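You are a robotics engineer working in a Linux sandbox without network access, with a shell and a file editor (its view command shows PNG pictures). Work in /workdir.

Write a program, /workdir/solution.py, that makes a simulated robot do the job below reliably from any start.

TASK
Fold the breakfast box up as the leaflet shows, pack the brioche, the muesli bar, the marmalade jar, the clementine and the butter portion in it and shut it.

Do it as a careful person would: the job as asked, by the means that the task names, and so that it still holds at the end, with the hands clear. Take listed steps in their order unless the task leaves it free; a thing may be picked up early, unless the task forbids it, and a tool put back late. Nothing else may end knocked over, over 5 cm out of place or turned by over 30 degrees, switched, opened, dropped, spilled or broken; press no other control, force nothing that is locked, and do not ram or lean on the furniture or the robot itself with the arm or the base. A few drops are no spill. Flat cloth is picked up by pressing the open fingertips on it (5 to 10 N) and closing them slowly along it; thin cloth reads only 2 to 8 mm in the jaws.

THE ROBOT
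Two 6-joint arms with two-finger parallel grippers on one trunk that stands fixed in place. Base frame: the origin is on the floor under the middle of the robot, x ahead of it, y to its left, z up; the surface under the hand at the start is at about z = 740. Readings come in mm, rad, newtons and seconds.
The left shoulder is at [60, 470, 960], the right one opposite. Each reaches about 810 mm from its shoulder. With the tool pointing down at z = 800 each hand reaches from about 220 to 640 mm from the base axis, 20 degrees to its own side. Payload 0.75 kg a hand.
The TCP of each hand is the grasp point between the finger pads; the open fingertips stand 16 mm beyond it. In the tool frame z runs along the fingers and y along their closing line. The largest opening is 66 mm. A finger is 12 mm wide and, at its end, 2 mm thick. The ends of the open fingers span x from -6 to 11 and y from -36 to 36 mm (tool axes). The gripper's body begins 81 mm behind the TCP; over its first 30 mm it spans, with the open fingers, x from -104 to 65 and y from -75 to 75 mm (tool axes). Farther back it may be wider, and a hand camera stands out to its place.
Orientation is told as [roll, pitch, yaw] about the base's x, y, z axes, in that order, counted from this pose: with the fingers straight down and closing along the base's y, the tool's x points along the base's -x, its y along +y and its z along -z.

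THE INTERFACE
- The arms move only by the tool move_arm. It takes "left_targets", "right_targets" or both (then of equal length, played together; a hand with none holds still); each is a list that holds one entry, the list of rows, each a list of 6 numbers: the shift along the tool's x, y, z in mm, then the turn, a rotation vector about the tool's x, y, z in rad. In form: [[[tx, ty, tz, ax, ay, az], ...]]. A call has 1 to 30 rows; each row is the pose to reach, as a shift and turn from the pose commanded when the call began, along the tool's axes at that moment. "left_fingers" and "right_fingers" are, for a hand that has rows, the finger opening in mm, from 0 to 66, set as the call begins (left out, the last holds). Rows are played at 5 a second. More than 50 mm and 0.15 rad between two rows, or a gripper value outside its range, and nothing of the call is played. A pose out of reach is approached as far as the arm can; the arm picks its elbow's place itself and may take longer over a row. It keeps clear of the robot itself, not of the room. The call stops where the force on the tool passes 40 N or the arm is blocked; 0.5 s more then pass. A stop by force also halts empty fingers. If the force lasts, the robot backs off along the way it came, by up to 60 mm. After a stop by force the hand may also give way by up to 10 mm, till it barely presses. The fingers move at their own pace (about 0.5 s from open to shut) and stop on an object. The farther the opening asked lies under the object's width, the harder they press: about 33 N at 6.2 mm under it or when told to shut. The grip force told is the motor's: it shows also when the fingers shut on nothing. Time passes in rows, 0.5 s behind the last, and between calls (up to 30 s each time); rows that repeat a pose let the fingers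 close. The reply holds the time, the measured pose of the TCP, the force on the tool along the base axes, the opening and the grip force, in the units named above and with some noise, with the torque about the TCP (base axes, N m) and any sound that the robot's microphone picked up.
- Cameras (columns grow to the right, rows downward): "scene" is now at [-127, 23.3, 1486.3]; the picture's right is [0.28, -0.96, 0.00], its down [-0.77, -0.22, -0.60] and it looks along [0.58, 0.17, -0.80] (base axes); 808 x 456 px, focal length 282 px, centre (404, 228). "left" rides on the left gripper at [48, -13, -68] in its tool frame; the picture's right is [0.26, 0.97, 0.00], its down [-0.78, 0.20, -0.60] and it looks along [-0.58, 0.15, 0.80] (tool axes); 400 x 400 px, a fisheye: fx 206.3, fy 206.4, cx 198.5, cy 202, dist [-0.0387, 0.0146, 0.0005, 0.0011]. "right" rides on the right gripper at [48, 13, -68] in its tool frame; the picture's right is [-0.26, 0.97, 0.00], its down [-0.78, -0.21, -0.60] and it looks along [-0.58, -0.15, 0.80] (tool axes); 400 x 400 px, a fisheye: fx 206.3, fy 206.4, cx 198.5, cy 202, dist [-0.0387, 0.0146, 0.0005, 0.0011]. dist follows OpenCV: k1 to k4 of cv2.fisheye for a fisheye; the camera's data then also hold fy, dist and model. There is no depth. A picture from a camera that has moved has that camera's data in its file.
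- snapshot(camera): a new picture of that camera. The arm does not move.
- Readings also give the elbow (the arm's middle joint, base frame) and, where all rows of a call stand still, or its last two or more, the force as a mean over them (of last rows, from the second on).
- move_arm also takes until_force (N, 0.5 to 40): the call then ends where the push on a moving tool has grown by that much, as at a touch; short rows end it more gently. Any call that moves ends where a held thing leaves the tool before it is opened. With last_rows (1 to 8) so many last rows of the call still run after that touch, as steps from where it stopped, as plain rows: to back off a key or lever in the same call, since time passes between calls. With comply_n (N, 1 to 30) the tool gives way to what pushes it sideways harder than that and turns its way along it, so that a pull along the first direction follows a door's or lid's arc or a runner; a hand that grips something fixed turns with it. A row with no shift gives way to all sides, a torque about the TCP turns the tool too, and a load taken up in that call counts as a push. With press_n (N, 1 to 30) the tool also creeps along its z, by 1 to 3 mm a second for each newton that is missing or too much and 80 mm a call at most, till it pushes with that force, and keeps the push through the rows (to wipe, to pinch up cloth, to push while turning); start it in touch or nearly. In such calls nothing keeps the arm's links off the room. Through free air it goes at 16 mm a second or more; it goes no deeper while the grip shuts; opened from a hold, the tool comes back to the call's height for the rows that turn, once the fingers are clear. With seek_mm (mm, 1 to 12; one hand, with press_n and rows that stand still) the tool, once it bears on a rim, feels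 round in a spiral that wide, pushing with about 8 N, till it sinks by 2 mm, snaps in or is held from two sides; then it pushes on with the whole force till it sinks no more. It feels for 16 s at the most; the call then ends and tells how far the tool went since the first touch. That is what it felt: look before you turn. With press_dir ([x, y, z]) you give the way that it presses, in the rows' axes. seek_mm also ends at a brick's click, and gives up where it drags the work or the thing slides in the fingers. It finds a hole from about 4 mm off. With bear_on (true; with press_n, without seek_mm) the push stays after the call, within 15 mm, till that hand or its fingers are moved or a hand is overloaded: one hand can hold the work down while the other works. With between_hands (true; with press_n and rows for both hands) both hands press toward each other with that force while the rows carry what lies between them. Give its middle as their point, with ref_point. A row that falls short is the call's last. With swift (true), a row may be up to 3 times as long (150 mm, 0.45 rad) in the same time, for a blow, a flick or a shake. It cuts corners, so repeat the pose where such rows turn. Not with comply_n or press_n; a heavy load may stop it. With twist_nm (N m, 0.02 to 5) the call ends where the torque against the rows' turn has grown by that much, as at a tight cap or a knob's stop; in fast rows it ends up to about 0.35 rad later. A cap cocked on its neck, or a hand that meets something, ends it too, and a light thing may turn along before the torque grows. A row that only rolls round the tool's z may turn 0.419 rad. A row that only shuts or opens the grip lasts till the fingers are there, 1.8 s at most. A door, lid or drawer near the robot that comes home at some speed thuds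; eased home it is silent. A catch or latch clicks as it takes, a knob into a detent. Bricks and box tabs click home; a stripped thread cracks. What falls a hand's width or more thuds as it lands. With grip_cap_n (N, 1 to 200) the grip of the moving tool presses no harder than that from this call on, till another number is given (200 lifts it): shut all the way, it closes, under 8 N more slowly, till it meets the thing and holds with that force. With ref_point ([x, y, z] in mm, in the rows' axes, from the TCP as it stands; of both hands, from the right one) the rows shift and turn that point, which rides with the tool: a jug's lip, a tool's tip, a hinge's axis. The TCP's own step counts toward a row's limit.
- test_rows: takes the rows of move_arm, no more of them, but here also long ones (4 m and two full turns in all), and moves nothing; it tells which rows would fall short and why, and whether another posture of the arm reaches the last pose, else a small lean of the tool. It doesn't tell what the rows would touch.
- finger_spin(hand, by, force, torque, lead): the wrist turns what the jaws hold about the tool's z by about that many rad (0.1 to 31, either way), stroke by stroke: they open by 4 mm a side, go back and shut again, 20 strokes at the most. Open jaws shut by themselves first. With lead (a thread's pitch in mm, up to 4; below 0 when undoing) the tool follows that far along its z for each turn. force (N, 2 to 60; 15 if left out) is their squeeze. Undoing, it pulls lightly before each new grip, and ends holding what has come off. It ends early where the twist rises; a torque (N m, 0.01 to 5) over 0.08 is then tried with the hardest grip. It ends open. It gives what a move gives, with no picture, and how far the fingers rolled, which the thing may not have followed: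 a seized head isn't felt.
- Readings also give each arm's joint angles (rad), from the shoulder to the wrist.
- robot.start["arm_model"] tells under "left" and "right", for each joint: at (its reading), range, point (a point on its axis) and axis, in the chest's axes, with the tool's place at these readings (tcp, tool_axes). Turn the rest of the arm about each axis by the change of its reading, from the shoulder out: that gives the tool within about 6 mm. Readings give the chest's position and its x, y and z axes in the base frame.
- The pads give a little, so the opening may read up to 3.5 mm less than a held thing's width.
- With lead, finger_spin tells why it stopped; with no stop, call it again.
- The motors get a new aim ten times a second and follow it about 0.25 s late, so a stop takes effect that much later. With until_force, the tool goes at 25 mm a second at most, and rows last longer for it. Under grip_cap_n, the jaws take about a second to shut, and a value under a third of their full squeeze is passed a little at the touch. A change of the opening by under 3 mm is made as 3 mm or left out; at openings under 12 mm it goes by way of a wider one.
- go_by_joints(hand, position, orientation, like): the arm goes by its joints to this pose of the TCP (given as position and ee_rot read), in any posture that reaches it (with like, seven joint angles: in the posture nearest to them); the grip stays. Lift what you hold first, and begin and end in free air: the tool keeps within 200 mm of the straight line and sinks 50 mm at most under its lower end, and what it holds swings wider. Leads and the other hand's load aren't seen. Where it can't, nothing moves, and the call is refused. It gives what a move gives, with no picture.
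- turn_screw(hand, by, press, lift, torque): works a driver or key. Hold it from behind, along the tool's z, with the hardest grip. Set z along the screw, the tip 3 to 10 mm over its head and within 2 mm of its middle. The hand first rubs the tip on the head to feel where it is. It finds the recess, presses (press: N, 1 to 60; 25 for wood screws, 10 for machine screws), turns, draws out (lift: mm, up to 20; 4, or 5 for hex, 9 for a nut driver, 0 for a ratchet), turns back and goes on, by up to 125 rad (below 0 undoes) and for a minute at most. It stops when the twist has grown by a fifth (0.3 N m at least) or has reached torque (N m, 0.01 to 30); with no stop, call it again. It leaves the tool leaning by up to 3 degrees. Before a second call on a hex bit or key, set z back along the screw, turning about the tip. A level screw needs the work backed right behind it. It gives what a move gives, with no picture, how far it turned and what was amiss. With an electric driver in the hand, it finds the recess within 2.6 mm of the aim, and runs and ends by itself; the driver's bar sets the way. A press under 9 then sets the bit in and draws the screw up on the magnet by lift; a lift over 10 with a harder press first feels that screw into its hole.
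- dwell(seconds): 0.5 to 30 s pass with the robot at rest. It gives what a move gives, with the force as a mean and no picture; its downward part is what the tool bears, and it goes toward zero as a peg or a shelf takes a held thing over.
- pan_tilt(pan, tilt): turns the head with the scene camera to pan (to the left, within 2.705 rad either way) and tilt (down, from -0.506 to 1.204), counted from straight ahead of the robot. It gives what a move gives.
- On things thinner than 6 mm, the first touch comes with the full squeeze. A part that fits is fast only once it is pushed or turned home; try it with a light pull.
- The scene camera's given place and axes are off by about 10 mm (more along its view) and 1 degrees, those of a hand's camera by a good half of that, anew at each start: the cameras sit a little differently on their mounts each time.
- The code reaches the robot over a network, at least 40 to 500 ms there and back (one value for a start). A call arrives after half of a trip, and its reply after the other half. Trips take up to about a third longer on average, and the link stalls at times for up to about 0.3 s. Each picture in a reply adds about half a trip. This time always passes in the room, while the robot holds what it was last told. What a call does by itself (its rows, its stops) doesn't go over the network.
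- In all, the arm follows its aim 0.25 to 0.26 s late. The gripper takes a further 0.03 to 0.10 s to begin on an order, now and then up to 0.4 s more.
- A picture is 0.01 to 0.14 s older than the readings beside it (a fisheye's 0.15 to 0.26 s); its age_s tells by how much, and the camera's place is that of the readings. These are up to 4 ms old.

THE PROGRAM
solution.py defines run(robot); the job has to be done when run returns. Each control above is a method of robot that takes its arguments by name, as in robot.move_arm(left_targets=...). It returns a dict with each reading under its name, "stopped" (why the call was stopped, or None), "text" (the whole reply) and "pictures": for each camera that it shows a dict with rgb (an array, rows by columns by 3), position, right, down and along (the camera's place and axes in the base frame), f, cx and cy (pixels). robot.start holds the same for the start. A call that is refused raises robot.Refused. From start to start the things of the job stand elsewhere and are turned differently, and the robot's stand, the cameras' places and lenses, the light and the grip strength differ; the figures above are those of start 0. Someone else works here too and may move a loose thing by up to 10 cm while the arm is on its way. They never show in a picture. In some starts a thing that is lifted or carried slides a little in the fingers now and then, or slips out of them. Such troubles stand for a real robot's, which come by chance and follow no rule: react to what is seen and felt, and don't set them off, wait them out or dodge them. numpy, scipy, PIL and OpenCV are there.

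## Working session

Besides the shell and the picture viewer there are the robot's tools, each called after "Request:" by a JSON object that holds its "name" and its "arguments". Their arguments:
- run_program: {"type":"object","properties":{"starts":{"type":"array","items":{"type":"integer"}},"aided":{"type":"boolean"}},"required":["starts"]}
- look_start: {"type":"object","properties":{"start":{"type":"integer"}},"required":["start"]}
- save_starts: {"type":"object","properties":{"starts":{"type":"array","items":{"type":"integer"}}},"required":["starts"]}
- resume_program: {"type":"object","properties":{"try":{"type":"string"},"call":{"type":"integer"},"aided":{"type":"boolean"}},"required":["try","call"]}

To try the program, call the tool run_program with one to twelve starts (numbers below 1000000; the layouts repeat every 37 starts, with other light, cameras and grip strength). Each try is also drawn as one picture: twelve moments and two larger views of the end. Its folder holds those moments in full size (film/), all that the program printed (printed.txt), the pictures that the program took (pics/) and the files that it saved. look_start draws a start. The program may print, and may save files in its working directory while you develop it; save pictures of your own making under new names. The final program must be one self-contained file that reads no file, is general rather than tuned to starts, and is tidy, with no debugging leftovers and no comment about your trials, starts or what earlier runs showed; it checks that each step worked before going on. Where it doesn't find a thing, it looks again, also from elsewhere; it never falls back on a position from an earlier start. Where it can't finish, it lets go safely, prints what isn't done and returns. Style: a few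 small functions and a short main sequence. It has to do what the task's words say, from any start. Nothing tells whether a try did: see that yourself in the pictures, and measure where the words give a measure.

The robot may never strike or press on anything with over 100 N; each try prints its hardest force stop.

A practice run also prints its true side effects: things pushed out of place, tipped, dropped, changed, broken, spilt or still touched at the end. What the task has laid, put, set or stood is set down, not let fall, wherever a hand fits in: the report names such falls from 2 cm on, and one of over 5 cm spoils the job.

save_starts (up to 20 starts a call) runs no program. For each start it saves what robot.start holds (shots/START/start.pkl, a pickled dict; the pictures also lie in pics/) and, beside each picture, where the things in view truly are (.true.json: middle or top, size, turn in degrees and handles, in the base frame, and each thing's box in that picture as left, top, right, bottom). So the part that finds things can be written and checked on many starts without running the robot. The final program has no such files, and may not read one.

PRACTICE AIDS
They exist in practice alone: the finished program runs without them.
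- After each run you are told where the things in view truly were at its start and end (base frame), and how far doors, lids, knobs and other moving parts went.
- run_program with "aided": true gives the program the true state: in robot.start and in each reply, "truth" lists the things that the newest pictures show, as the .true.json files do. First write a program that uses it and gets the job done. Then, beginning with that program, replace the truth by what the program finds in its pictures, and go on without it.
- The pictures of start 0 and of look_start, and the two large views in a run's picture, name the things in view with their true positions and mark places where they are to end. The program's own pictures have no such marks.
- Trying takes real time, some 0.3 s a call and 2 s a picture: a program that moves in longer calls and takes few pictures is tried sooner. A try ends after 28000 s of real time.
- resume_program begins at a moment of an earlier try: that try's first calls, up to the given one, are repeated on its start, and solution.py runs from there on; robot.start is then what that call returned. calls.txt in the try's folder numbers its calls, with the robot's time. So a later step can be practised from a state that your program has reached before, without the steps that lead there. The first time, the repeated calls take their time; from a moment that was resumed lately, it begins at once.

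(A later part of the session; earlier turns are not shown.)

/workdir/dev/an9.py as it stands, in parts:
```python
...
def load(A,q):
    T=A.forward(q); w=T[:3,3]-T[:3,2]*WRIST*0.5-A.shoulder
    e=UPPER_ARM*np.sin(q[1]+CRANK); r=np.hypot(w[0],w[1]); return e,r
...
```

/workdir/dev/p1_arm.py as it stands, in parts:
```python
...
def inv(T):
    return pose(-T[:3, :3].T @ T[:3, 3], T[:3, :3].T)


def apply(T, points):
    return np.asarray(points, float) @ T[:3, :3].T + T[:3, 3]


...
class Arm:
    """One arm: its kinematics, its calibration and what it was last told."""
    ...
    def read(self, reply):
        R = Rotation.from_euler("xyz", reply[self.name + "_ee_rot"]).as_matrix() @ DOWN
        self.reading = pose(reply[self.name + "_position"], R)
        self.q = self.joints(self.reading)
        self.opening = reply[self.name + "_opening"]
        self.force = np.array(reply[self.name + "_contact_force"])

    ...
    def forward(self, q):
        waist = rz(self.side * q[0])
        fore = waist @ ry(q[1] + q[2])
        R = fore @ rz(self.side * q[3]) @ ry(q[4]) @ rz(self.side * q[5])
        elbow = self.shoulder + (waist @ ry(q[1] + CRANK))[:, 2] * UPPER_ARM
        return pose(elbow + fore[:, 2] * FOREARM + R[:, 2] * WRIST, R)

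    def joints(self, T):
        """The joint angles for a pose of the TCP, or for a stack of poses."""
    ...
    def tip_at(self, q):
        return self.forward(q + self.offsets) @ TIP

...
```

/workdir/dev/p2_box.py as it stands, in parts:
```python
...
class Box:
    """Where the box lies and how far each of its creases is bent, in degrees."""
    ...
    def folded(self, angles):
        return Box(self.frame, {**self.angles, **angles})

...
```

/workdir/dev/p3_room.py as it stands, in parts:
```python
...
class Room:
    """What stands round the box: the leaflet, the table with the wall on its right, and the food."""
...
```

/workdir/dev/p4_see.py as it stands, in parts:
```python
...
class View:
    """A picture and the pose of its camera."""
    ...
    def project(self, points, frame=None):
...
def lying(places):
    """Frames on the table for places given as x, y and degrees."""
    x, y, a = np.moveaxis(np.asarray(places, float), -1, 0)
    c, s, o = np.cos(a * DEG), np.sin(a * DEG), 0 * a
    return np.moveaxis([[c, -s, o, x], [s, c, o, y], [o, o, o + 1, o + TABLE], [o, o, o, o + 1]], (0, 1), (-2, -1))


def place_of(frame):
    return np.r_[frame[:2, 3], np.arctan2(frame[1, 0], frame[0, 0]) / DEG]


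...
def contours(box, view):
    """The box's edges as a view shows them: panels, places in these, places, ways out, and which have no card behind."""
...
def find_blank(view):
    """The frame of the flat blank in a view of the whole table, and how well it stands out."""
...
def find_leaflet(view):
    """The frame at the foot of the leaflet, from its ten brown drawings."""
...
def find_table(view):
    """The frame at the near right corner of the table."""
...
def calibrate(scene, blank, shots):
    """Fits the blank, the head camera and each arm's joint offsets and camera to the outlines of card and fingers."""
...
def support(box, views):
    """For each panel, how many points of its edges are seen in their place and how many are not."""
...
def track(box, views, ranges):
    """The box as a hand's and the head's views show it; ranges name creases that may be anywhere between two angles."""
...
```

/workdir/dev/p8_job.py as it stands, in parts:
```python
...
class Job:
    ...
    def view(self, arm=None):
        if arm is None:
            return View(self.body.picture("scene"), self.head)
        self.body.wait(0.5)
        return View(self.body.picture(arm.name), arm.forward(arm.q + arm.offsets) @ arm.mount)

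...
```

View /workdir/runs/123_start64/film.png

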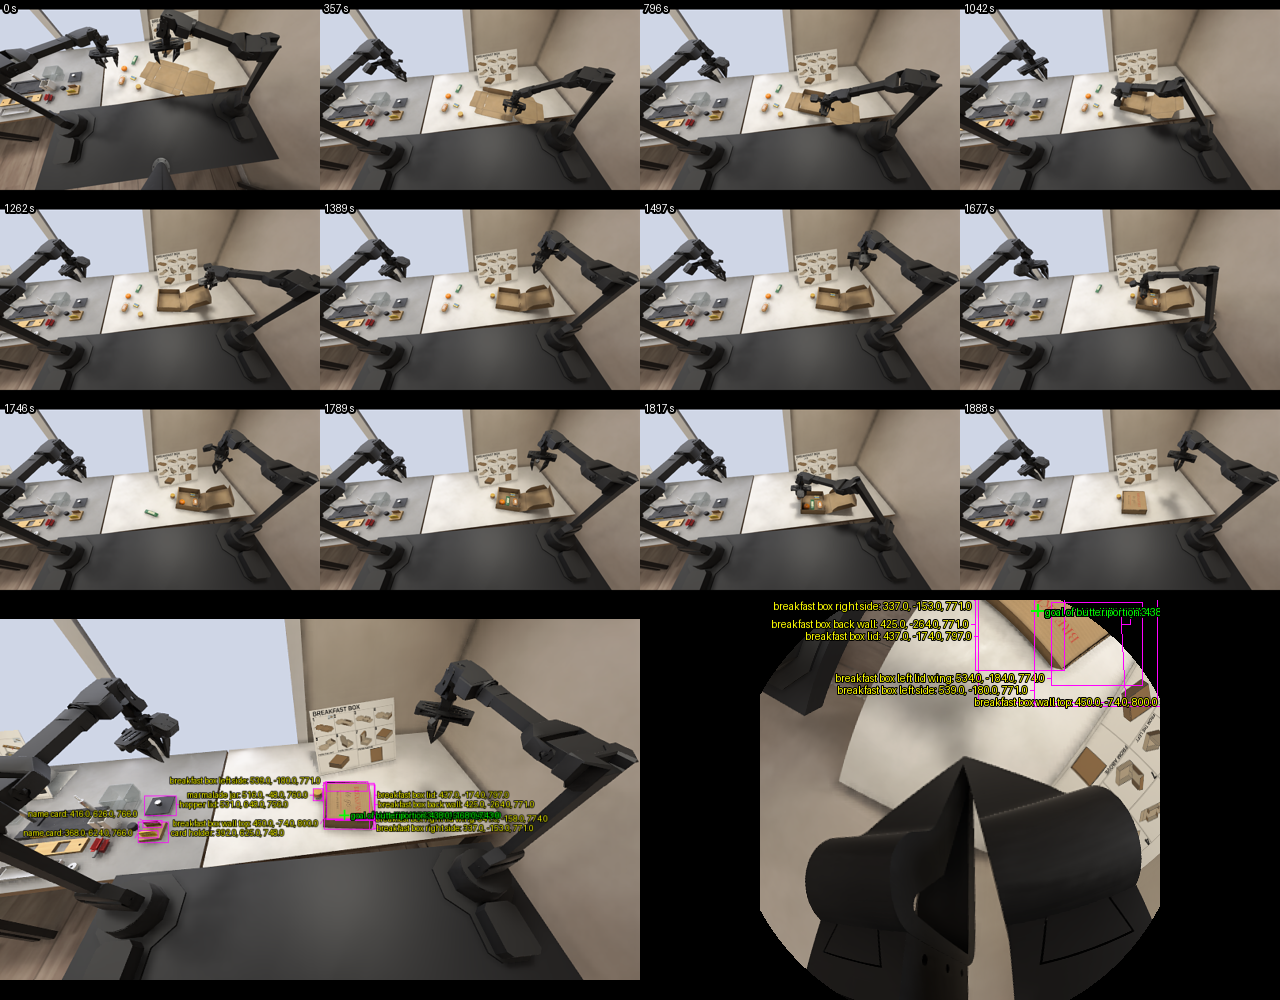

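```bash
cd /workdir; ls runs/123_start64; ls runs/123_start64/pics | wc -l; ls runs/123_start64/pics | grep png | tail -50 | tr '\n' ' '; cat runs/123_start64/printed.txt; grep -v "move_arm$\|dwell$\|snapshot$" runs/123_start64/calls.txt | head; cat dev/v.py
```

```text
calls.txt
film
film.png
pics
printed.txt
solution.py
364
520_scene.png 521_scene.png 524_right.png 530_scene.png 531_scene.png 534_right.png 541_right.png 542_scene.png 546_scene.png 547_scene.png 550_left.png 559_scene.png 560_scene.png 564_right.png 571_right.png 572_scene.png 576_scene.png 577_scene.png 581_left.png 590_scene.png 591_scene.png 594_right.png 601_right.png 602_scene.png 606_scene.png 607_scene.png 610_left.png 620_scene.png 621_scene.png 624_right.png 631_right.png 632_scene.png 636_scene.png 637_scene.png 641_left.png 651_scene.png 652_scene.png 655_right.png 662_right.png 663_scene.png 667_scene.png 668_scene.png 669_scene.png 673_right.png 674_scene.png 680_right.png 681_scene.png 686_left.png 687_scene.png 701_scene.png The box is folded, packed and shut.
2 4.7 s pan_tilt
import cv2, numpy as np, glob, sys
d = sys.argv[1]; ims = []
for f in sorted(glob.glob(f'/workdir/runs/{d}/pics/*.png'))[-3:]:
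    im = cv2.imread(f)
    if 'scene' in f: im = cv2.resize(im[130:380, 290:590], (600, 500), interpolation=cv2.INTER_CUBIC)
    else: im = cv2.resize(im, (500, 500))
    ims.append(im)
cv2.imwrite('/tmp/o.png', np.hstack(ims))
```

```bash
cd /workdir; cat > dev/vv.py <<'E'
import cv2, numpy as np, glob, sys
d = sys.argv[1]; ims = []
for n in sys.argv[2:]:
    f = glob.glob(f'/workdir/runs/{d}/pics/{int(n):03d}_*.png')[0]; im = cv2.imread(f)
    if 'scene' in f: im = cv2.resize(im[130:330, 330:530], (400, 400), interpolation=cv2.INTER_CUBIC)
    cv2.putText(im, n, (3, 15), 0, .5, (0, 255, 255)); ims.append(im)
while len(ims) % 3: ims.append(ims[0] * 0)
cv2.imwrite('/tmp/o.png', np.vstack([np.hstack(ims[i:i + 3]) for i in range(0, len(ims), 3)]))
E
python dev/vv.py 123_start64 564 571 572 576 577 590
```

```text
(no output)
```

View /tmp/o.png

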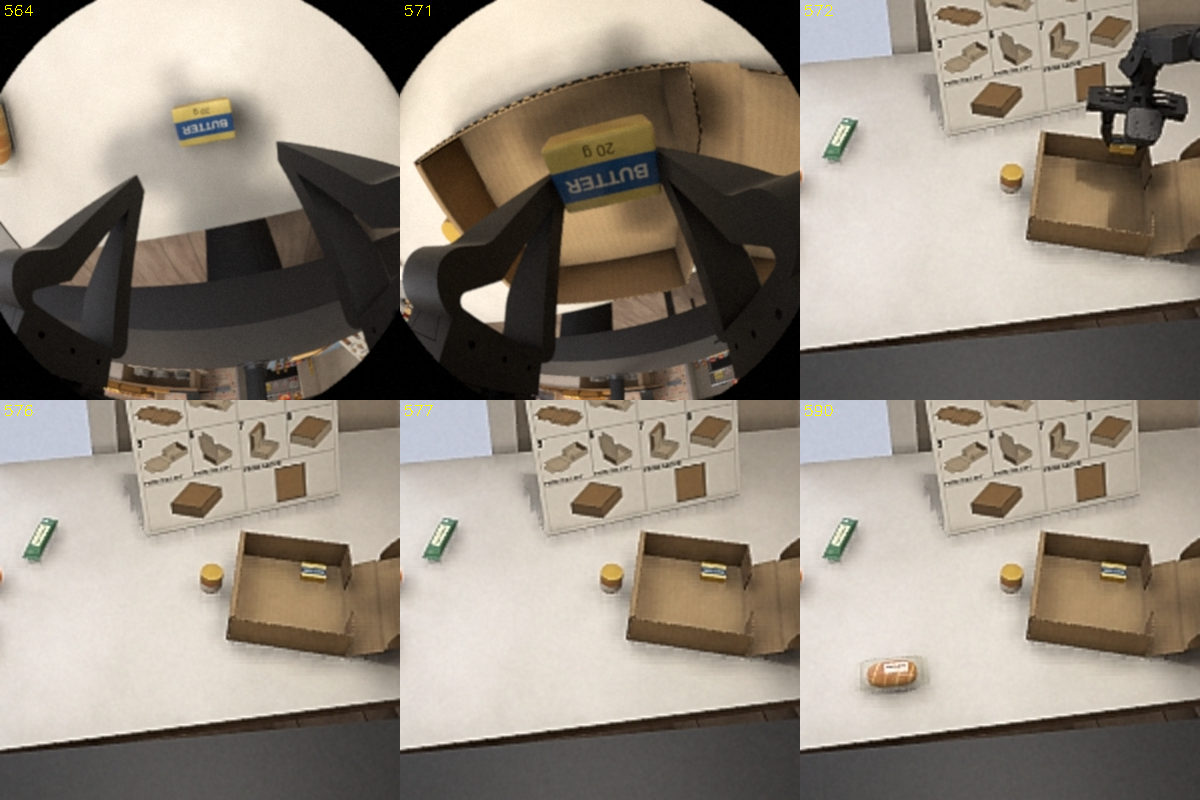

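```bash
cd /workdir; python dev/vv.py 123_start64 524 530 534 541 542 546
```

```text
(no output)
```

View /tmp/o.png

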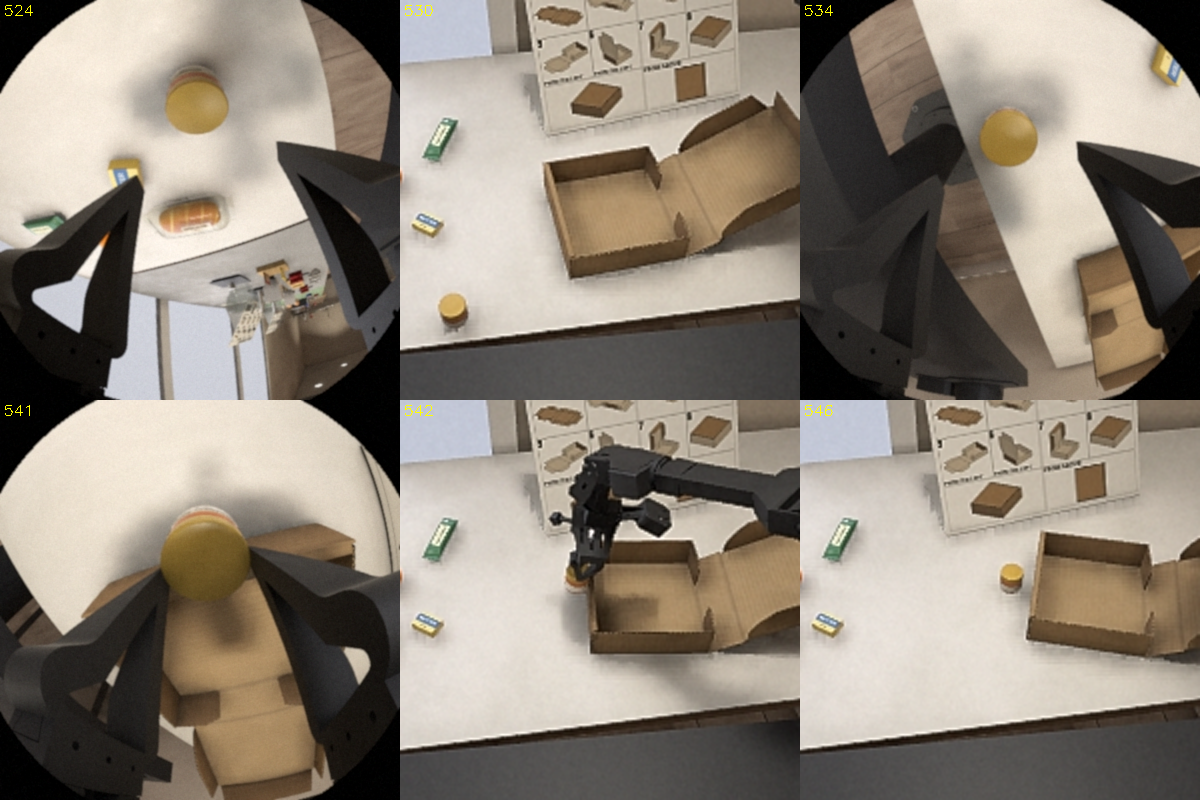

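```bash
cd /workdir; ls runs/123_start83/pics | grep png | tail -100 | sed 's/.png//;s/_scene/s/;s/_right/r/;s/_left/L/' | tr '\n' ' '; echo; ls runs/123_start83/film
```

```text
218r 219s 225r 226s 230r 231s 238r 239s 248r 249s 258r 259s 262r 263s 272r 273s 276r 277s 285r 286s 290r 291s 300r 301s 302s 307L 317s 322L 332s 335r 336s 342r 343s 346r 347s 353r 354s 362r 363s 373r 374s 385r 386s 397r 398s 408s 412L 420s 424L 433s 436r 437s 443r 444s 448r 449s 471r 472s 473s 477r 478s 483r 484s 487r 488s 493r 494s 497r 498s 503r 504s 508s 509s 512r 513s 518r 519s 522r 523s 528r 529s 532r 533s 538r 539s 543s 544s 547r 548s 553r 554s 557r 558s 563r 564s 567r 568s 573r 574s 578s 
00_0s.png
01_189s.png
02_387s.png
03_608s.png
04_790s.png
05_948s.png
06_1048s.png
07_1077s.png
08_1103s.png
09_1125s.png
10_1145s.png
11_1164s.png
```

```bash
cd /workdir; python dev/vv.py 123_start83 444 448 449 471 472 477
```

```text
(no output)
```

View /tmp/o.png

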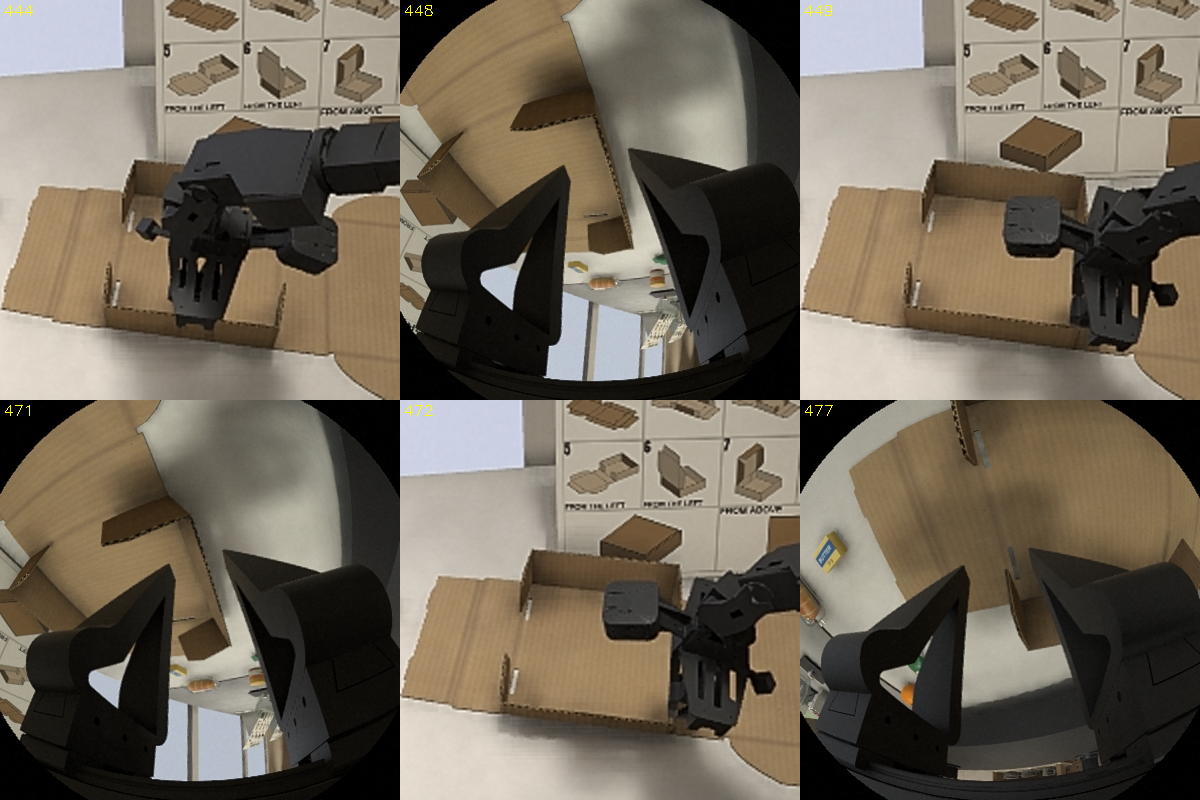

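```bash
cd /workdir; for s in 84 89; do ls runs/123_start$s/pics | grep png | head -$([ $s = 84 ] && echo 230 || echo 190) | sed 's/.png//;s/_scene/s/;s/_right/r/;s/_left/L/' | grep -v s | tr '\n' ' '; echo; done; grep -v "move_arm$\|dwell$\|snapshot$" runs/123_start89/calls.txt
```

```text
000L 000r 008L 012L 015L 019L 023L 028r 032r 035r 039r 043r 054L 072L 088r 095r 099r 111r 118r 127r 136r 147r 151r 161r 165r 176r 182L 198r 205r 210r 221r 226r 236r 242r 249r 253r 261r 269r 278r 282r 291r 295r 304r 308r 317r 321r 330r 334r 343r 353r 360r 365r 375r 381r 389r 394r 401r 405r 413r 418r 425r 430r 438r 448r 458r 462r 471r 475r 485r 490r 497r 506r 517r 529r 541r 546r 550r 555r 559r 574r 581r 586r 607r 610r 615r 638r 655r 668r 679r 684r 691r 695r 704r 709r 716r 721L 728r 742r 749r 754L 761r 776L 783r 800L 810L 817L 826L 839r 846r 
000L 000r 008L 012L 015L 019L 023L 028r 032r 035r 039r 043r 051r 058r 064r 076r 083r 093r 103r 115r 119r 129r 133r 145r 152r 159r 164r 175r 179r 190r 196r 204r 214r 225r 229r 238r 243r 254r 259r 266r 271L 288r 300r 313r 326r 341r 348r 353r 376r 389r 396r 402r 407r 412r 416r 421r 425r 430r 440r 447r 452r 461r 468L 475r 490r 497r 502L 510r 525L 532r 546r 553r 560L 567L 576r 587r 598L 601L 614r 621r 630L 643r 650r 659r 666r 675L 688r 695r 
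2 4.4 s pan_tilt
```

```bash
cd /workdir; python dev/vv.py 123_start84 242 249 253 261 269 278 282 291 295
```

```text
(no output)
```

View /tmp/o.png

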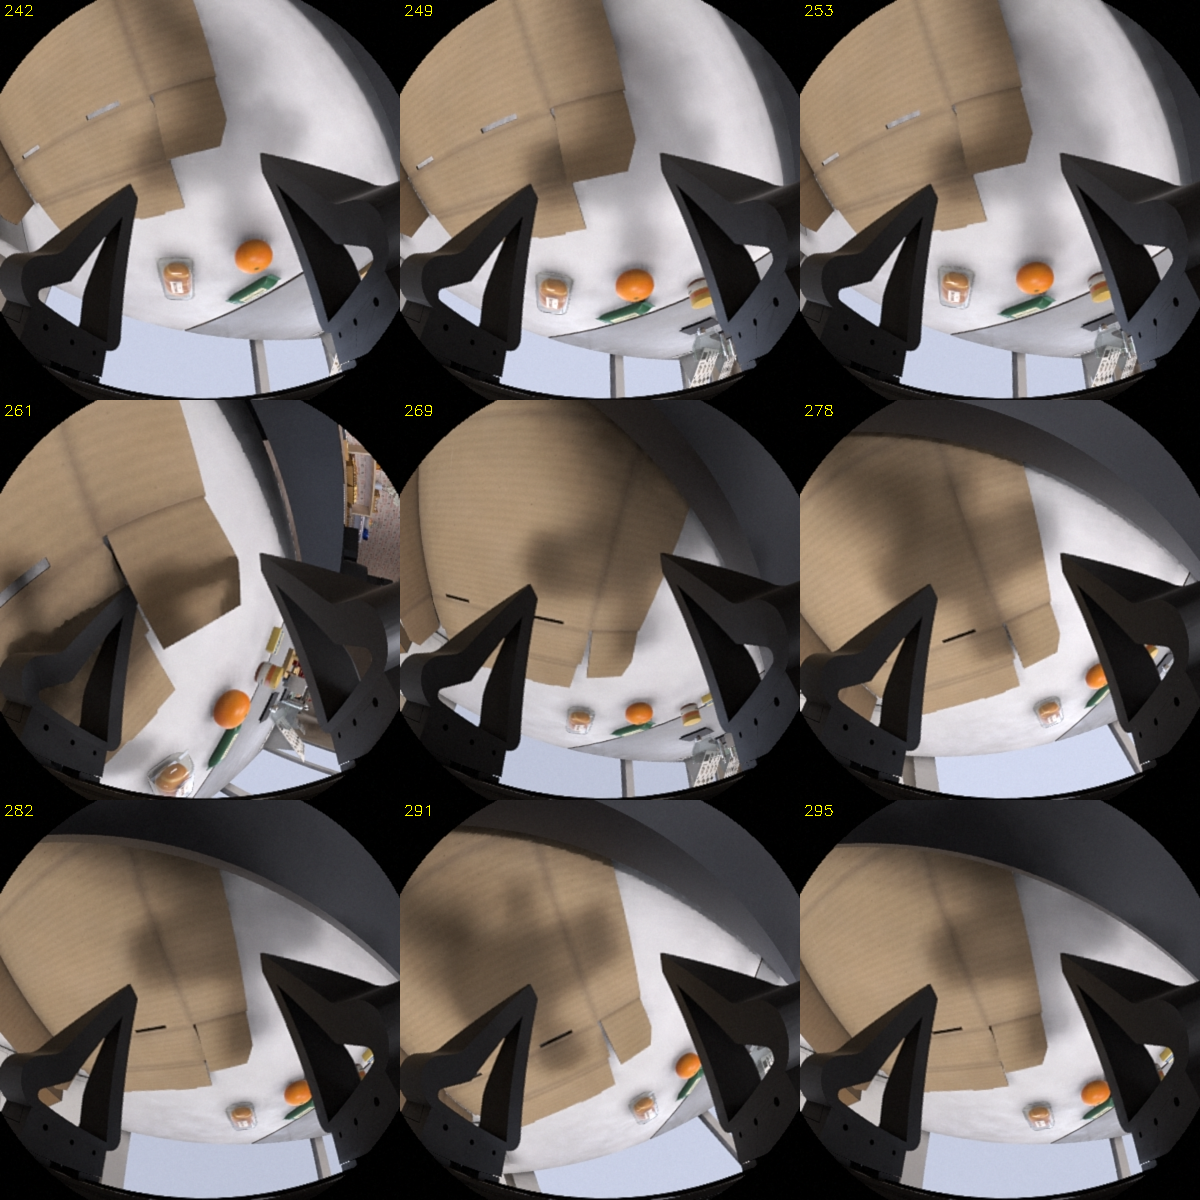

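```bash
cd /workdir; python dev/vv.py 123_start84 254 262 270 283 344 354
```

```text
(no output)
```

View /tmp/o.png

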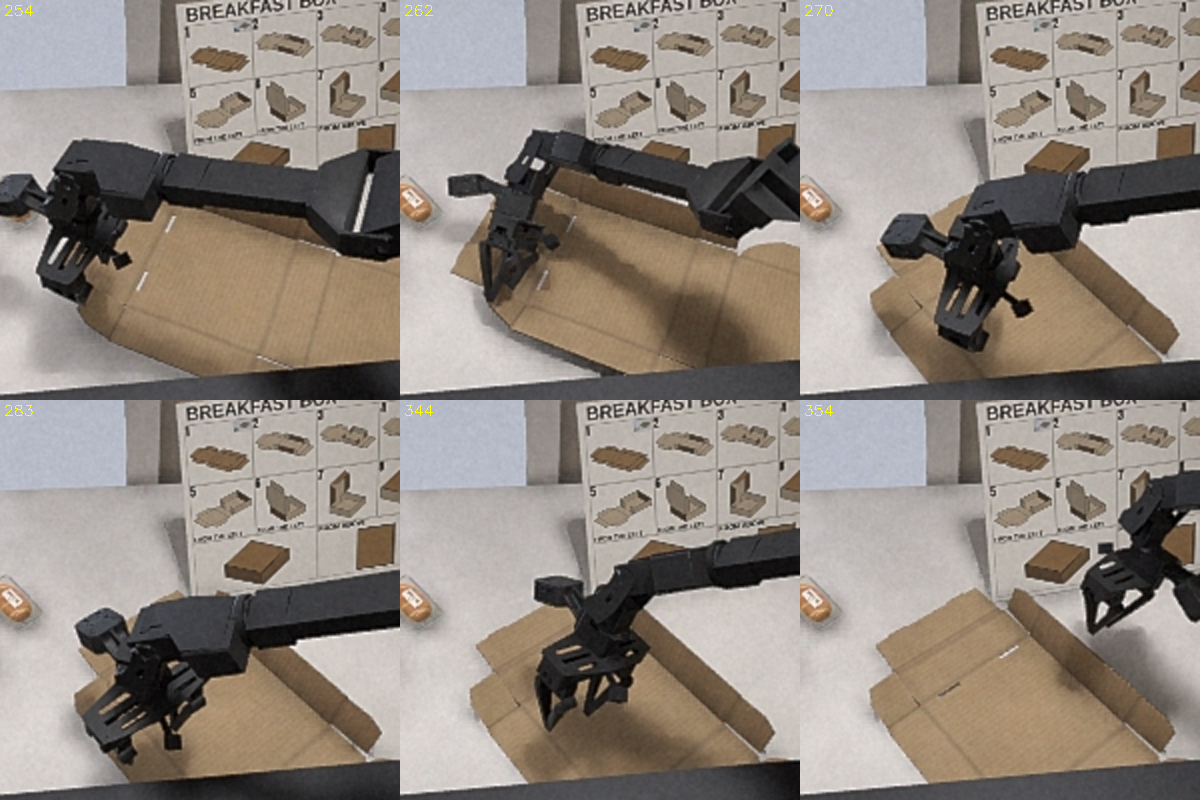

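```bash
cd /workdir; cat runs/123_start84/pics/261_right.json; echo; cat runs/123_start84/pics/262_scene.json; echo; ls runs/123_start84/pics | head -12; cat runs/123_start84/pics/000_right.json; grep -c "poor fit" runs/12[2]*/log.txt runs/119*/log.txt | grep -v ":0"; ls /tmp/*.py
```

```text
{"position": [360.7, -54.2, 835.3], "right": [-0.3473, 0.5257, 0.7765], "down": [0.9162, 0.3666, 0.1616], "along": [-0.1998, 0.7676, -0.6091], "f": 206.3, "cx": 198.5, "cy": 202.0, "fy": 206.4, "dist": [-0.0387, 0.0146, 0.0005, 0.0011], "model": "fisheye", "age_s": 0.231}
{"position": [-119.5, -8.8, 1492.3], "right": [-0.1003, -0.995, 0.0], "down": [-0.7486, 0.0754, -0.6587], "along": [0.6553, -0.0661, -0.7524], "f": 313.4, "cx": 404.0, "cy": 228.0, "age_s": 0.043}
000_left.json
000_left.png
000_right.json
000_right.png
000_scene.json
000_scene.png
005_scene.json
005_scene.png
008_left.json
008_left.png
012_left.json
012_left.png
{"position": [271.5, -138.9, 1093.5], "right": [0.2522, 0.9675, -0.0162], "down": [0.7818, -0.1939, 0.5927], "along": [0.5703, -0.1622, -0.8053], "f": 206.3, "cx": 198.5, "cy": 202.0, "fy": 206.4, "dist": [-0.0387, 0.0146, 0.0005, 0.0011], "model": "fisheye", "age_s": 0.246}/tmp/a.py
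/tmp/ed.py
/tmp/o.py
/tmp/p6_old.py
/tmp/s.py
/tmp/t.py
/tmp/v.py
```

Request:
{"name": "save_starts", "arguments": {"starts": [84,83,89,64]}}

```text
shots/84: start.pkl, pics/000_scene.true.json, pics/000_right.true.json, pics/000_left.true.json
shots/83: start.pkl, pics/000_scene.true.json, pics/000_right.true.json, pics/000_left.true.json
shots/89: start.pkl, pics/000_scene.true.json, pics/000_right.true.json, pics/000_left.true.json
shots/64: start.pkl, pics/000_scene.true.json, pics/000_right.true.json, pics/000_left.true.json
```

```bash
cd /workdir; cat > dev/rep.py <<'E'
import sys, glob, json, pickle, os, re
src = ''.join(open(f'/workdir/dev/{p}.py').read() for p in 'p1_arm p2_box p2b_food p3_room p4_see p5_fold p6_front p7_lid p7b_pack p8_job p9_run'.split())
exec(src); dbg_food = rp = st = fp = lambda *a: None
np.set_printoptions(suppress=True, precision=1, linewidth=200)
class Replay(Job):
    def __init__(s, run):
        s.dir = f'/workdir/runs/{run}/pics/'; start = pickle.load(open('/workdir/shots/84/start.pkl', 'rb'))
        s.arms = {n: Arm(n, start) for n in ('left', 'right')}
        s.given = {n: inv(a.reading) @ View(start['pictures'][n]).frame for n, a in s.arms.items()}
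        s.files = {int(os.path.basename(f).split('_')[0]): f for f in glob.glob(s.dir + '*.png') if '/000_' not in f}; s.ns = sorted(s.files)
        cache = s.dir + '../cal.pkl'
        if not os.path.exists(cache):
            first = [n for n in s.ns if 'left' in s.files[n]][0]
            scene = View(s.pic([n for n in s.ns if n < first][-1])); blank, _ = find_blank(scene); shots = {}
            for name, arm in s.arms.items():
                shots[arm] = [(View(s.pic(n)), s.q(n), 66.) for n in s.ns if name in s.files[n]][:5]
            box = calibrate(scene, blank, shots)
            pickle.dump((box.frame, scene.frame, find_leaflet(scene), find_table(scene), [(a.offsets, a.mount) for a in s.arms.values()]), open(cache, 'wb'))
        F, s.head, lf, tb, cal = pickle.load(open(cache, 'rb')); s.box, s.room = Box(F), Room(lf, tb)
        for a, c in zip(s.arms.values(), cal): a.offsets, a.mount = c
    def name(s, n): return s.files[n][:-4].split('_')[-1]
    def pic(s, n): return dict(json.load(open(s.files[n][:-3] + 'json')), rgb=cv2.imread(s.files[n])[..., ::-1].copy())
    def q(s, n): return s.arms[s.name(n)].joints(View(s.pic(n)).frame @ inv(s.given[s.name(n)]))
    def tip(s, n): return s.arms[s.name(n)].tip_at(s.q(n))
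    def v(s, n):
        if s.name(n) == 'scene': return View(s.pic(n), s.head)
        a = s.arms[s.name(n)]; return View(s.pic(n), a.forward(s.q(n) + a.offsets) @ a.mount)
def overlay(view, boxes, k=2):
    im = cv2.resize(np.asarray(view.lens['rgb']), None, fx=k, fy=k, interpolation=cv2.INTER_CUBIC)
    for b, c in zip(boxes, ((0, 255, 0), (255, 0, 0), (0, 80, 255))):
        P = (view.project(contours(b, view)[2]) + .5) * k - .5
        for p in P: cv2.circle(im, tuple(np.clip(p, -9, 5000).round().astype(int).tolist()), 1, c, -1)
    if 'dist' not in view.lens:
        x, y = np.clip(P.mean(0).astype(int) - 250, 0, np.array(im.shape[1::-1]) - 500); im = im[y:y + 500, x:x + 500]
    return cv2.resize(im, (500, 500), interpolation=cv2.INTER_AREA)
def show(*ims): cv2.imwrite('/tmp/o.png', np.hstack(ims)[..., ::-1])
exec(open(sys.argv[1]).read()) if len(sys.argv) > 1 else exec(sys.stdin.read())
E
python dev/rep.py <<'E'
j = Replay('123_start84'); print(place_of(j.box.frame), [a.offsets * 1000 for a in j.arms.values()], place_of(j.room.table))
b = Box(lying((400, -150, -20))).folded({'far': 84, 'far front ear': -5, 'far back ear': -5, 'near front ear': 24})
b = track(b, [j.v(253), j.v(254)], {'near front ear': (0, 45)}); print(place_of(b.frame), b.angles['near front ear'])
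p = b.folded({'near': 27}); V = [j.v(261), j.v(262)]
c = track(p, V, {'near': (0, 45), 'near front ear': (-10, 45)}); print(place_of(c.frame), c.angles['near'], c.angles['near front ear'], [[x.sum().round() for x in support(c, [v])] for v in V])
print(apply(inv(b.frame), apply(j.tip(261), [(0, -33, 0), (0, 33, 0)])))
show(*[overlay(v, [c]) for v in V])
E
```

```text
[ 266.4 -195.7  -15.2] [array([-12.4,   3.8,  -7.9,  28.9,   2.4, -43.3]), array([  9.8,   1.7,  -4.7, -25.4, -10.5, -50.8])] [  90.4 -859.3   -0.9]
[ 378.  -157.2  -28.3] 27.387528389329344
[ 378.4 -157.8  -28.3] 22.038897662021753 34.079491966089556 [[np.float64(43.0), np.float64(0.0)], [np.float64(154.0), np.float64(13.0)]]
[[-104.1  126.7    3.6]
 [-144.2  125.7   56. ]]
```

View /tmp/o.png

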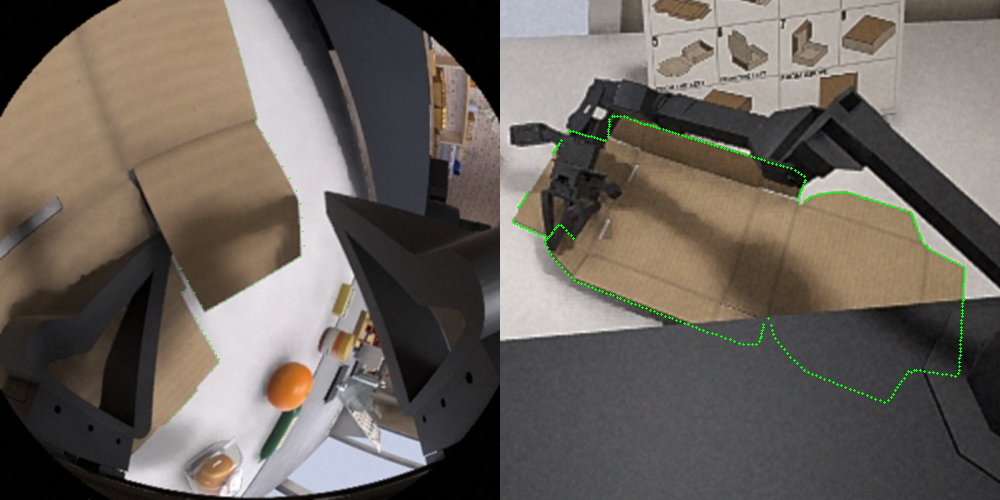

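```bash
cd /workdir; cat > dev/callof.py <<'E'
import sys, glob, os
run = sys.argv[1]
ns = sorted(int(os.path.basename(f).split('_')[0]) for f in glob.glob(f'/workdir/runs/{run}/pics/*.png') if '/000_' not in f)
L = open(f'/workdir/runs/{run}/calls.txt').read().split('\n'); snaps = [i for i, l in enumerate(L) if 'snapshot' in l]
assert len(snaps) == len(ns), (len(snaps), len(ns))
a, b = (snaps[ns.index(int(x))] for x in sys.argv[2:4]); print(' | '.join(L[a:b + 1]).replace('move_arm', 'm').replace(' s ', ' '))
E
python dev/callof.py 123_start84 253 269; cat > solution.py <<'E'
def run(robot):
    print(robot.start["stopped"]); print(robot.start["text"])
E
```

```text
221 514.3 snapshot | 222 514.5 snapshot | 223 517.3 m | 224 519.5 m | 225 523.2 m | 226 526.9 dwell | 227 528.2 m | 228 529.4 dwell | 229 529.5 snapshot | 230 529.8 snapshot | 231 536.4 m | 232 539.5 m | 233 542.1 dwell | 234 543.6 m | 235 548.5 m | 236 549.6 dwell | 237 549.8 snapshot
```

Request:
{"name": "resume_program", "arguments": {"try": "123_start84", "call": 227}}

```text
start 84: the program ran to its end; ended at 528 s after 0 calls; force stops 0; side effects: bb box front is still touched; picture: runs/125_start84/film.png
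truly, at the start (base frame, mm): breakfast box middle [264.0, -195.0, 741.0], turned 165.0 degrees; brioche middle [520.0, 138.0, 757.0], turned -144.0 degrees; breakfast box inside top [263.0, -197.0, 743.0], turned 165.0 degrees; muesli bar middle [335.0, 146.0, 749.0], turned 98.0 degrees; marmalade jar middle [547.0, -38.0, 760.0], turned 106.0 degrees; clementine middle [412.0, 190.0, 759.0], turned 159.0 degrees; butter portion middle [246.0, 106.0, 748.0], turned 155.0 degrees; breakfast box front wall middle [297.0, -74.0, 741.0], turned to -0.0 degrees (shut 90.0, open 0.0); breakfast box left side middle [390.0, -230.0, 741.0], turned to 0.0 degrees (shut 90.0, open 0.0); breakfast box wall top middle [305.0, -43.0, 741.0], turned to -0.0 degrees (shut 90.0, open 0.0); breakfast box left front ear middle [422.0, -111.0, 741.0], turned to -0.0 degrees (shut 90.0, open 0.0); breakfast box inner wall middle [314.0, -12.0, 741.0], turned to -0.0 degrees (shut 90.0, open 0.0); breakfast box right side middle [137.0, -161.0, 741.0], turned to 0.0 degrees (shut 90.0, open 0.0); breakfast box right front ear middle [170.0, -43.0, 741.0], turned to -0.0 degrees (shut 90.0, open 0.0); breakfast box back wall middle [230.0, -317.0, 741.0], turned to -0.0 degrees (shut 90.0, open 0.0); breakfast box left back ear middle [357.0, -348.0, 741.0], turned to 0.0 degrees (shut 90.0, open 0.0)
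truly, at the end (base frame, mm): breakfast box middle [377.0, -158.0, 742.0], turned 152.0 degrees; brioche middle [520.0, 138.0, 757.0], turned -144.0 degrees; breakfast box inside top [376.0, -159.0, 743.0], turned 152.0 degrees; muesli bar middle [497.0, 282.0, 749.0], turned 0.0 degrees; marmalade jar middle [354.0, 301.0, 760.0], turned 76.0 degrees; clementine middle [412.0, 190.0, 759.0], turned 159.0 degrees; butter portion middle [295.0, 299.0, 748.0], turned -180.0 degrees; breakfast box right front ear middle [325.0, 4.0, 767.0], turned to 32.0 degrees (shut 90.0, open 0.0); breakfast box front wall middle [436.0, -47.0, 741.0], turned to -0.0 degrees (shut 90.0, open 0.0); breakfast box wall top middle [452.0, -18.0, 742.0], turned to 0.1 degrees (shut 90.0, open 0.0); breakfast box inner wall middle [467.0, 10.0, 742.0], turned to 0.1 degrees (shut 90.0, open 0.0); breakfast box right side middle [264.0, -97.0, 753.0], turned to 23.2 degrees (shut 90.0, open 0.0); breakfast box left front ear middle [530.0, -101.0, 770.0], turned to -5.1 degrees (shut 90.0, open 0.0); breakfast box left side middle [469.0, -207.0, 770.0], turned to 82.7 degrees (shut 90.0, open 0.0); breakfast box right back ear middle [206.0, -205.0, 753.0], turned to 0.3 degrees (shut 90.0, open 0.0); breakfast box back wall middle [317.0, -268.0, 742.0], turned to -0.0 degrees (shut 90.0, open 0.0)
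truly, parts that move: breakfast box front wall turns from 90 (shut) to 0 (open) degrees: -0 at the start, -0 to 0.2 on the way, -0 at the end; breakfast box left side turns from 90 (shut) to 0 (open) degrees: 0 at the start, -0.1 to 144.2 on the way, 82.7 at the end; breakfast box wall top turns from 90 (shut) to 0 (open) degrees: -0 at the start, -0 to 0.1 on the way, 0.1 at the end; breakfast box left front ear turns from 90 (shut) to 0 (open) degrees: -0 at the start, -17.9 to 0.1 on the way, -5.1 at the end; breakfast box inner wall turns from 90 (shut) to 0 (open) degrees: -0 at the start, -0 to 0.2 on the way, 0.1 at the end; breakfast box right side turns from 90 (shut) to 0 (open) degrees: 0 at the start, 0 to 47.8 on the way, 23.2 at the end; breakfast box right front ear turns from 90 (shut) to 0 (open) degrees: -0 at the start, -0 to 61.4 on the way, 32 at the end; breakfast box back wall turns from 90 (shut) to 0 (open) degrees: -0 at the start, -0.7 to 0.3 on the way, -0 at the end
None
time_s: 528.2
left_position: [426.5, 417.1, 1083.9]
left_ee_rot: [-0.004, 0.009, 0.732]
left_contact_force: [2.9, -1.0, -0.4]
left_torque: [0.0, 0.0, 0.02]
left_opening: 49.3
left_finger_force: 0.1
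left_joint angles: [0.138, 0.042, 0.0, 1.44, 0.01, 1.663, 0.869]
left_elbow: [131.9, 460.1, 1257.0]
right_position: [343.1, 9.1, 783.7]
right_ee_rot: [0.946, 0.026, 1.04]
right_contact_force: [-9.2, -6.7, 6.2]
right_torque: [0.05, -0.15, -0.1]
right_opening: 65.3
right_finger_force: 0.1
right_joint angles: [0.756, 1.222, 0.0, 0.71, 0.885, 1.592, -0.435]
right_elbow: [280.0, -263.0, 1007.1]
right hand out of reach, approached as far as the arm can: row 1 (row 1: joint 2 at its end (1 is at the shoulder); short by 4.0 mm and 0.035 rad)
right joints allow a turn about the tool's z of: [3.491, -2.618]
chest position: [-0.1, 0.0, 960.0]
chest axes: [[1.0, 0.0, 0.0], [0.0, 1.0, 0.0], [0.0, 0.0, 1.0]]
head pan, tilt: [-0.101, 0.852]
```

```bash
cd /workdir; ./final; python dev/callof.py 123_start89 353 412; python dev/vv.py 123_start89 376 377 389 390 396 402 407 412 416
```

```text
320 712.2 snapshot | 321 712.3 snapshot | 322 714.3 m | 323 715.3 m | 324 716.8 m | 325 723.2 m | 326 724.8 m | 327 726.8 m | 328 733.3 m | 329 738.7 m | 330 741.3 m | 331 743.3 m | 332 745.0 m | 333 746.4 m | 334 748.7 m | 335 751.3 m | 336 753.5 m | 337 755.6 m | 338 757.6 m | 339 764.2 m | 340 768.2 m | 341 769.2 dwell | 342 769.3 snapshot | 343 769.4 snapshot | 344 771.1 m | 345 772.9 m | 346 774.6 m | 347 775.6 m | 348 776.9 m | 349 780.6 m | 350 782.0 m | 351 782.8 m | 352 784.4 m | 353 788.7 m | 354 789.8 dwell | 355 789.8 snapshot | 356 789.9 snapshot | 357 790.9 m | 358 791.7 m | 359 792.4 m | 360 796.6 m | 361 797.7 dwell | 362 797.7 snapshot | 363 797.8 snapshot | 364 799.8 m | 365 800.8 m | 366 802.8 m | 367 803.9 dwell | 368 803.9 snapshot | 369 804.0 snapshot | 370 804.3 snapshot | 371 814.5 m | 372 815.6 dwell | 373 815.7 snapshot | 374 815.8 snapshot | 375 817.7 m | 376 819.7 m | 377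 820.8 dwell | 378 820.8 snapshot
```

View /tmp/o.png

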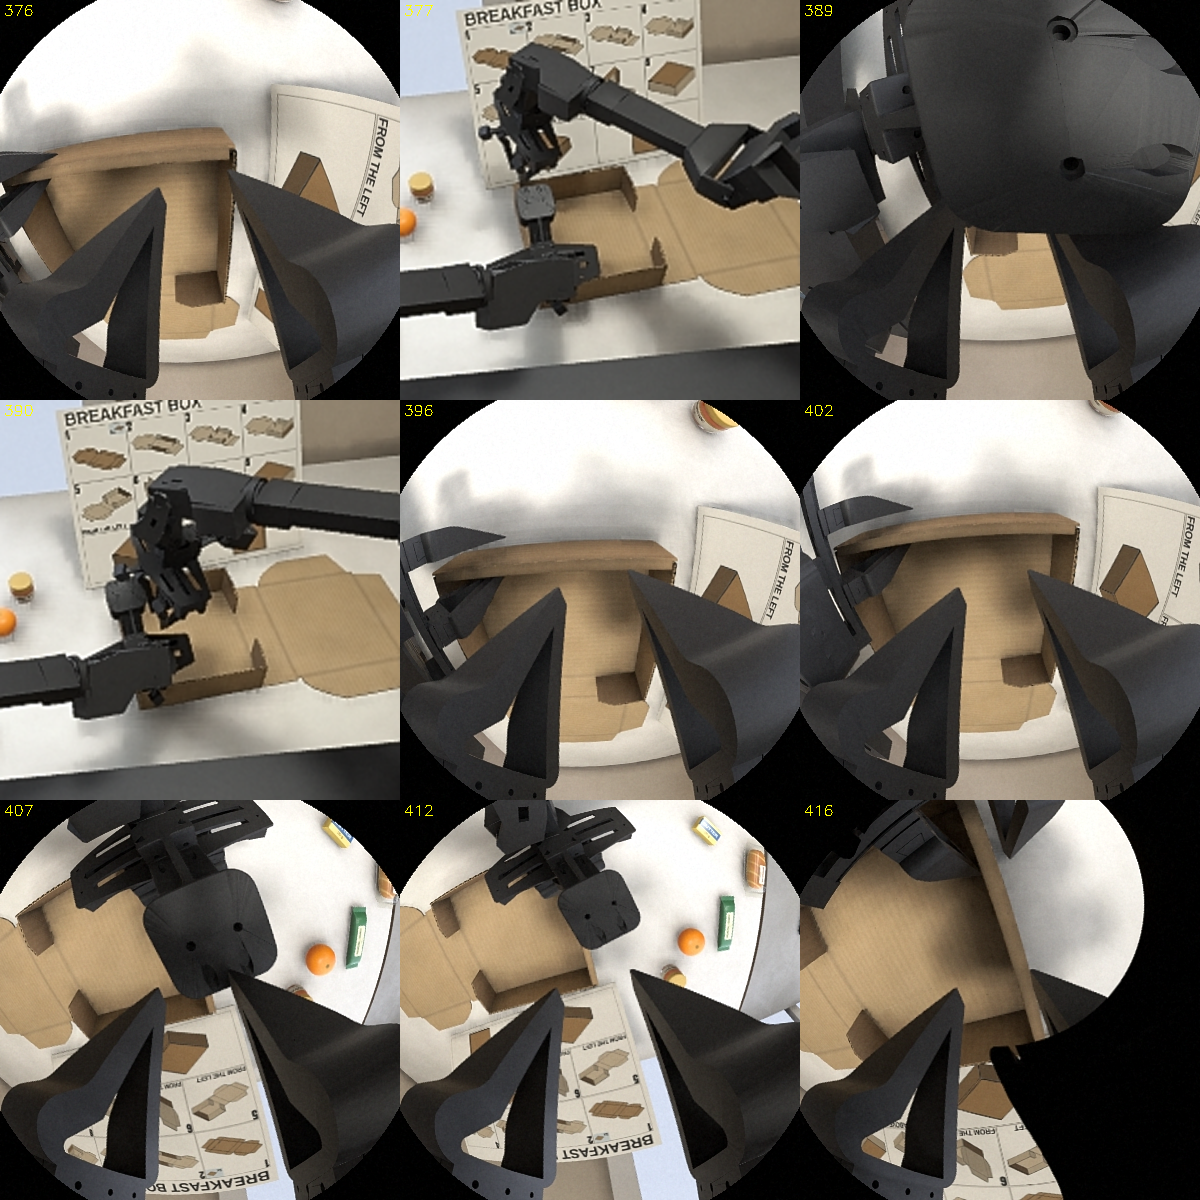

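```bash
cd /workdir; cat > solution.py <<'E'
def run(robot):
    def show(r): print(r["stopped"], *[l for l in r["text"].split("\n") if not any(k in l for k in ("joint", "elbow", "chest", "head", "torque", "ee_rot"))], sep="\n")
    show(robot.start)
    show(robot.move_arm(left_targets=[[[0, 0, -3 * i, 0, 0, 0] for i in range(1, 6)]]))
E
```

```text
(no output)
```

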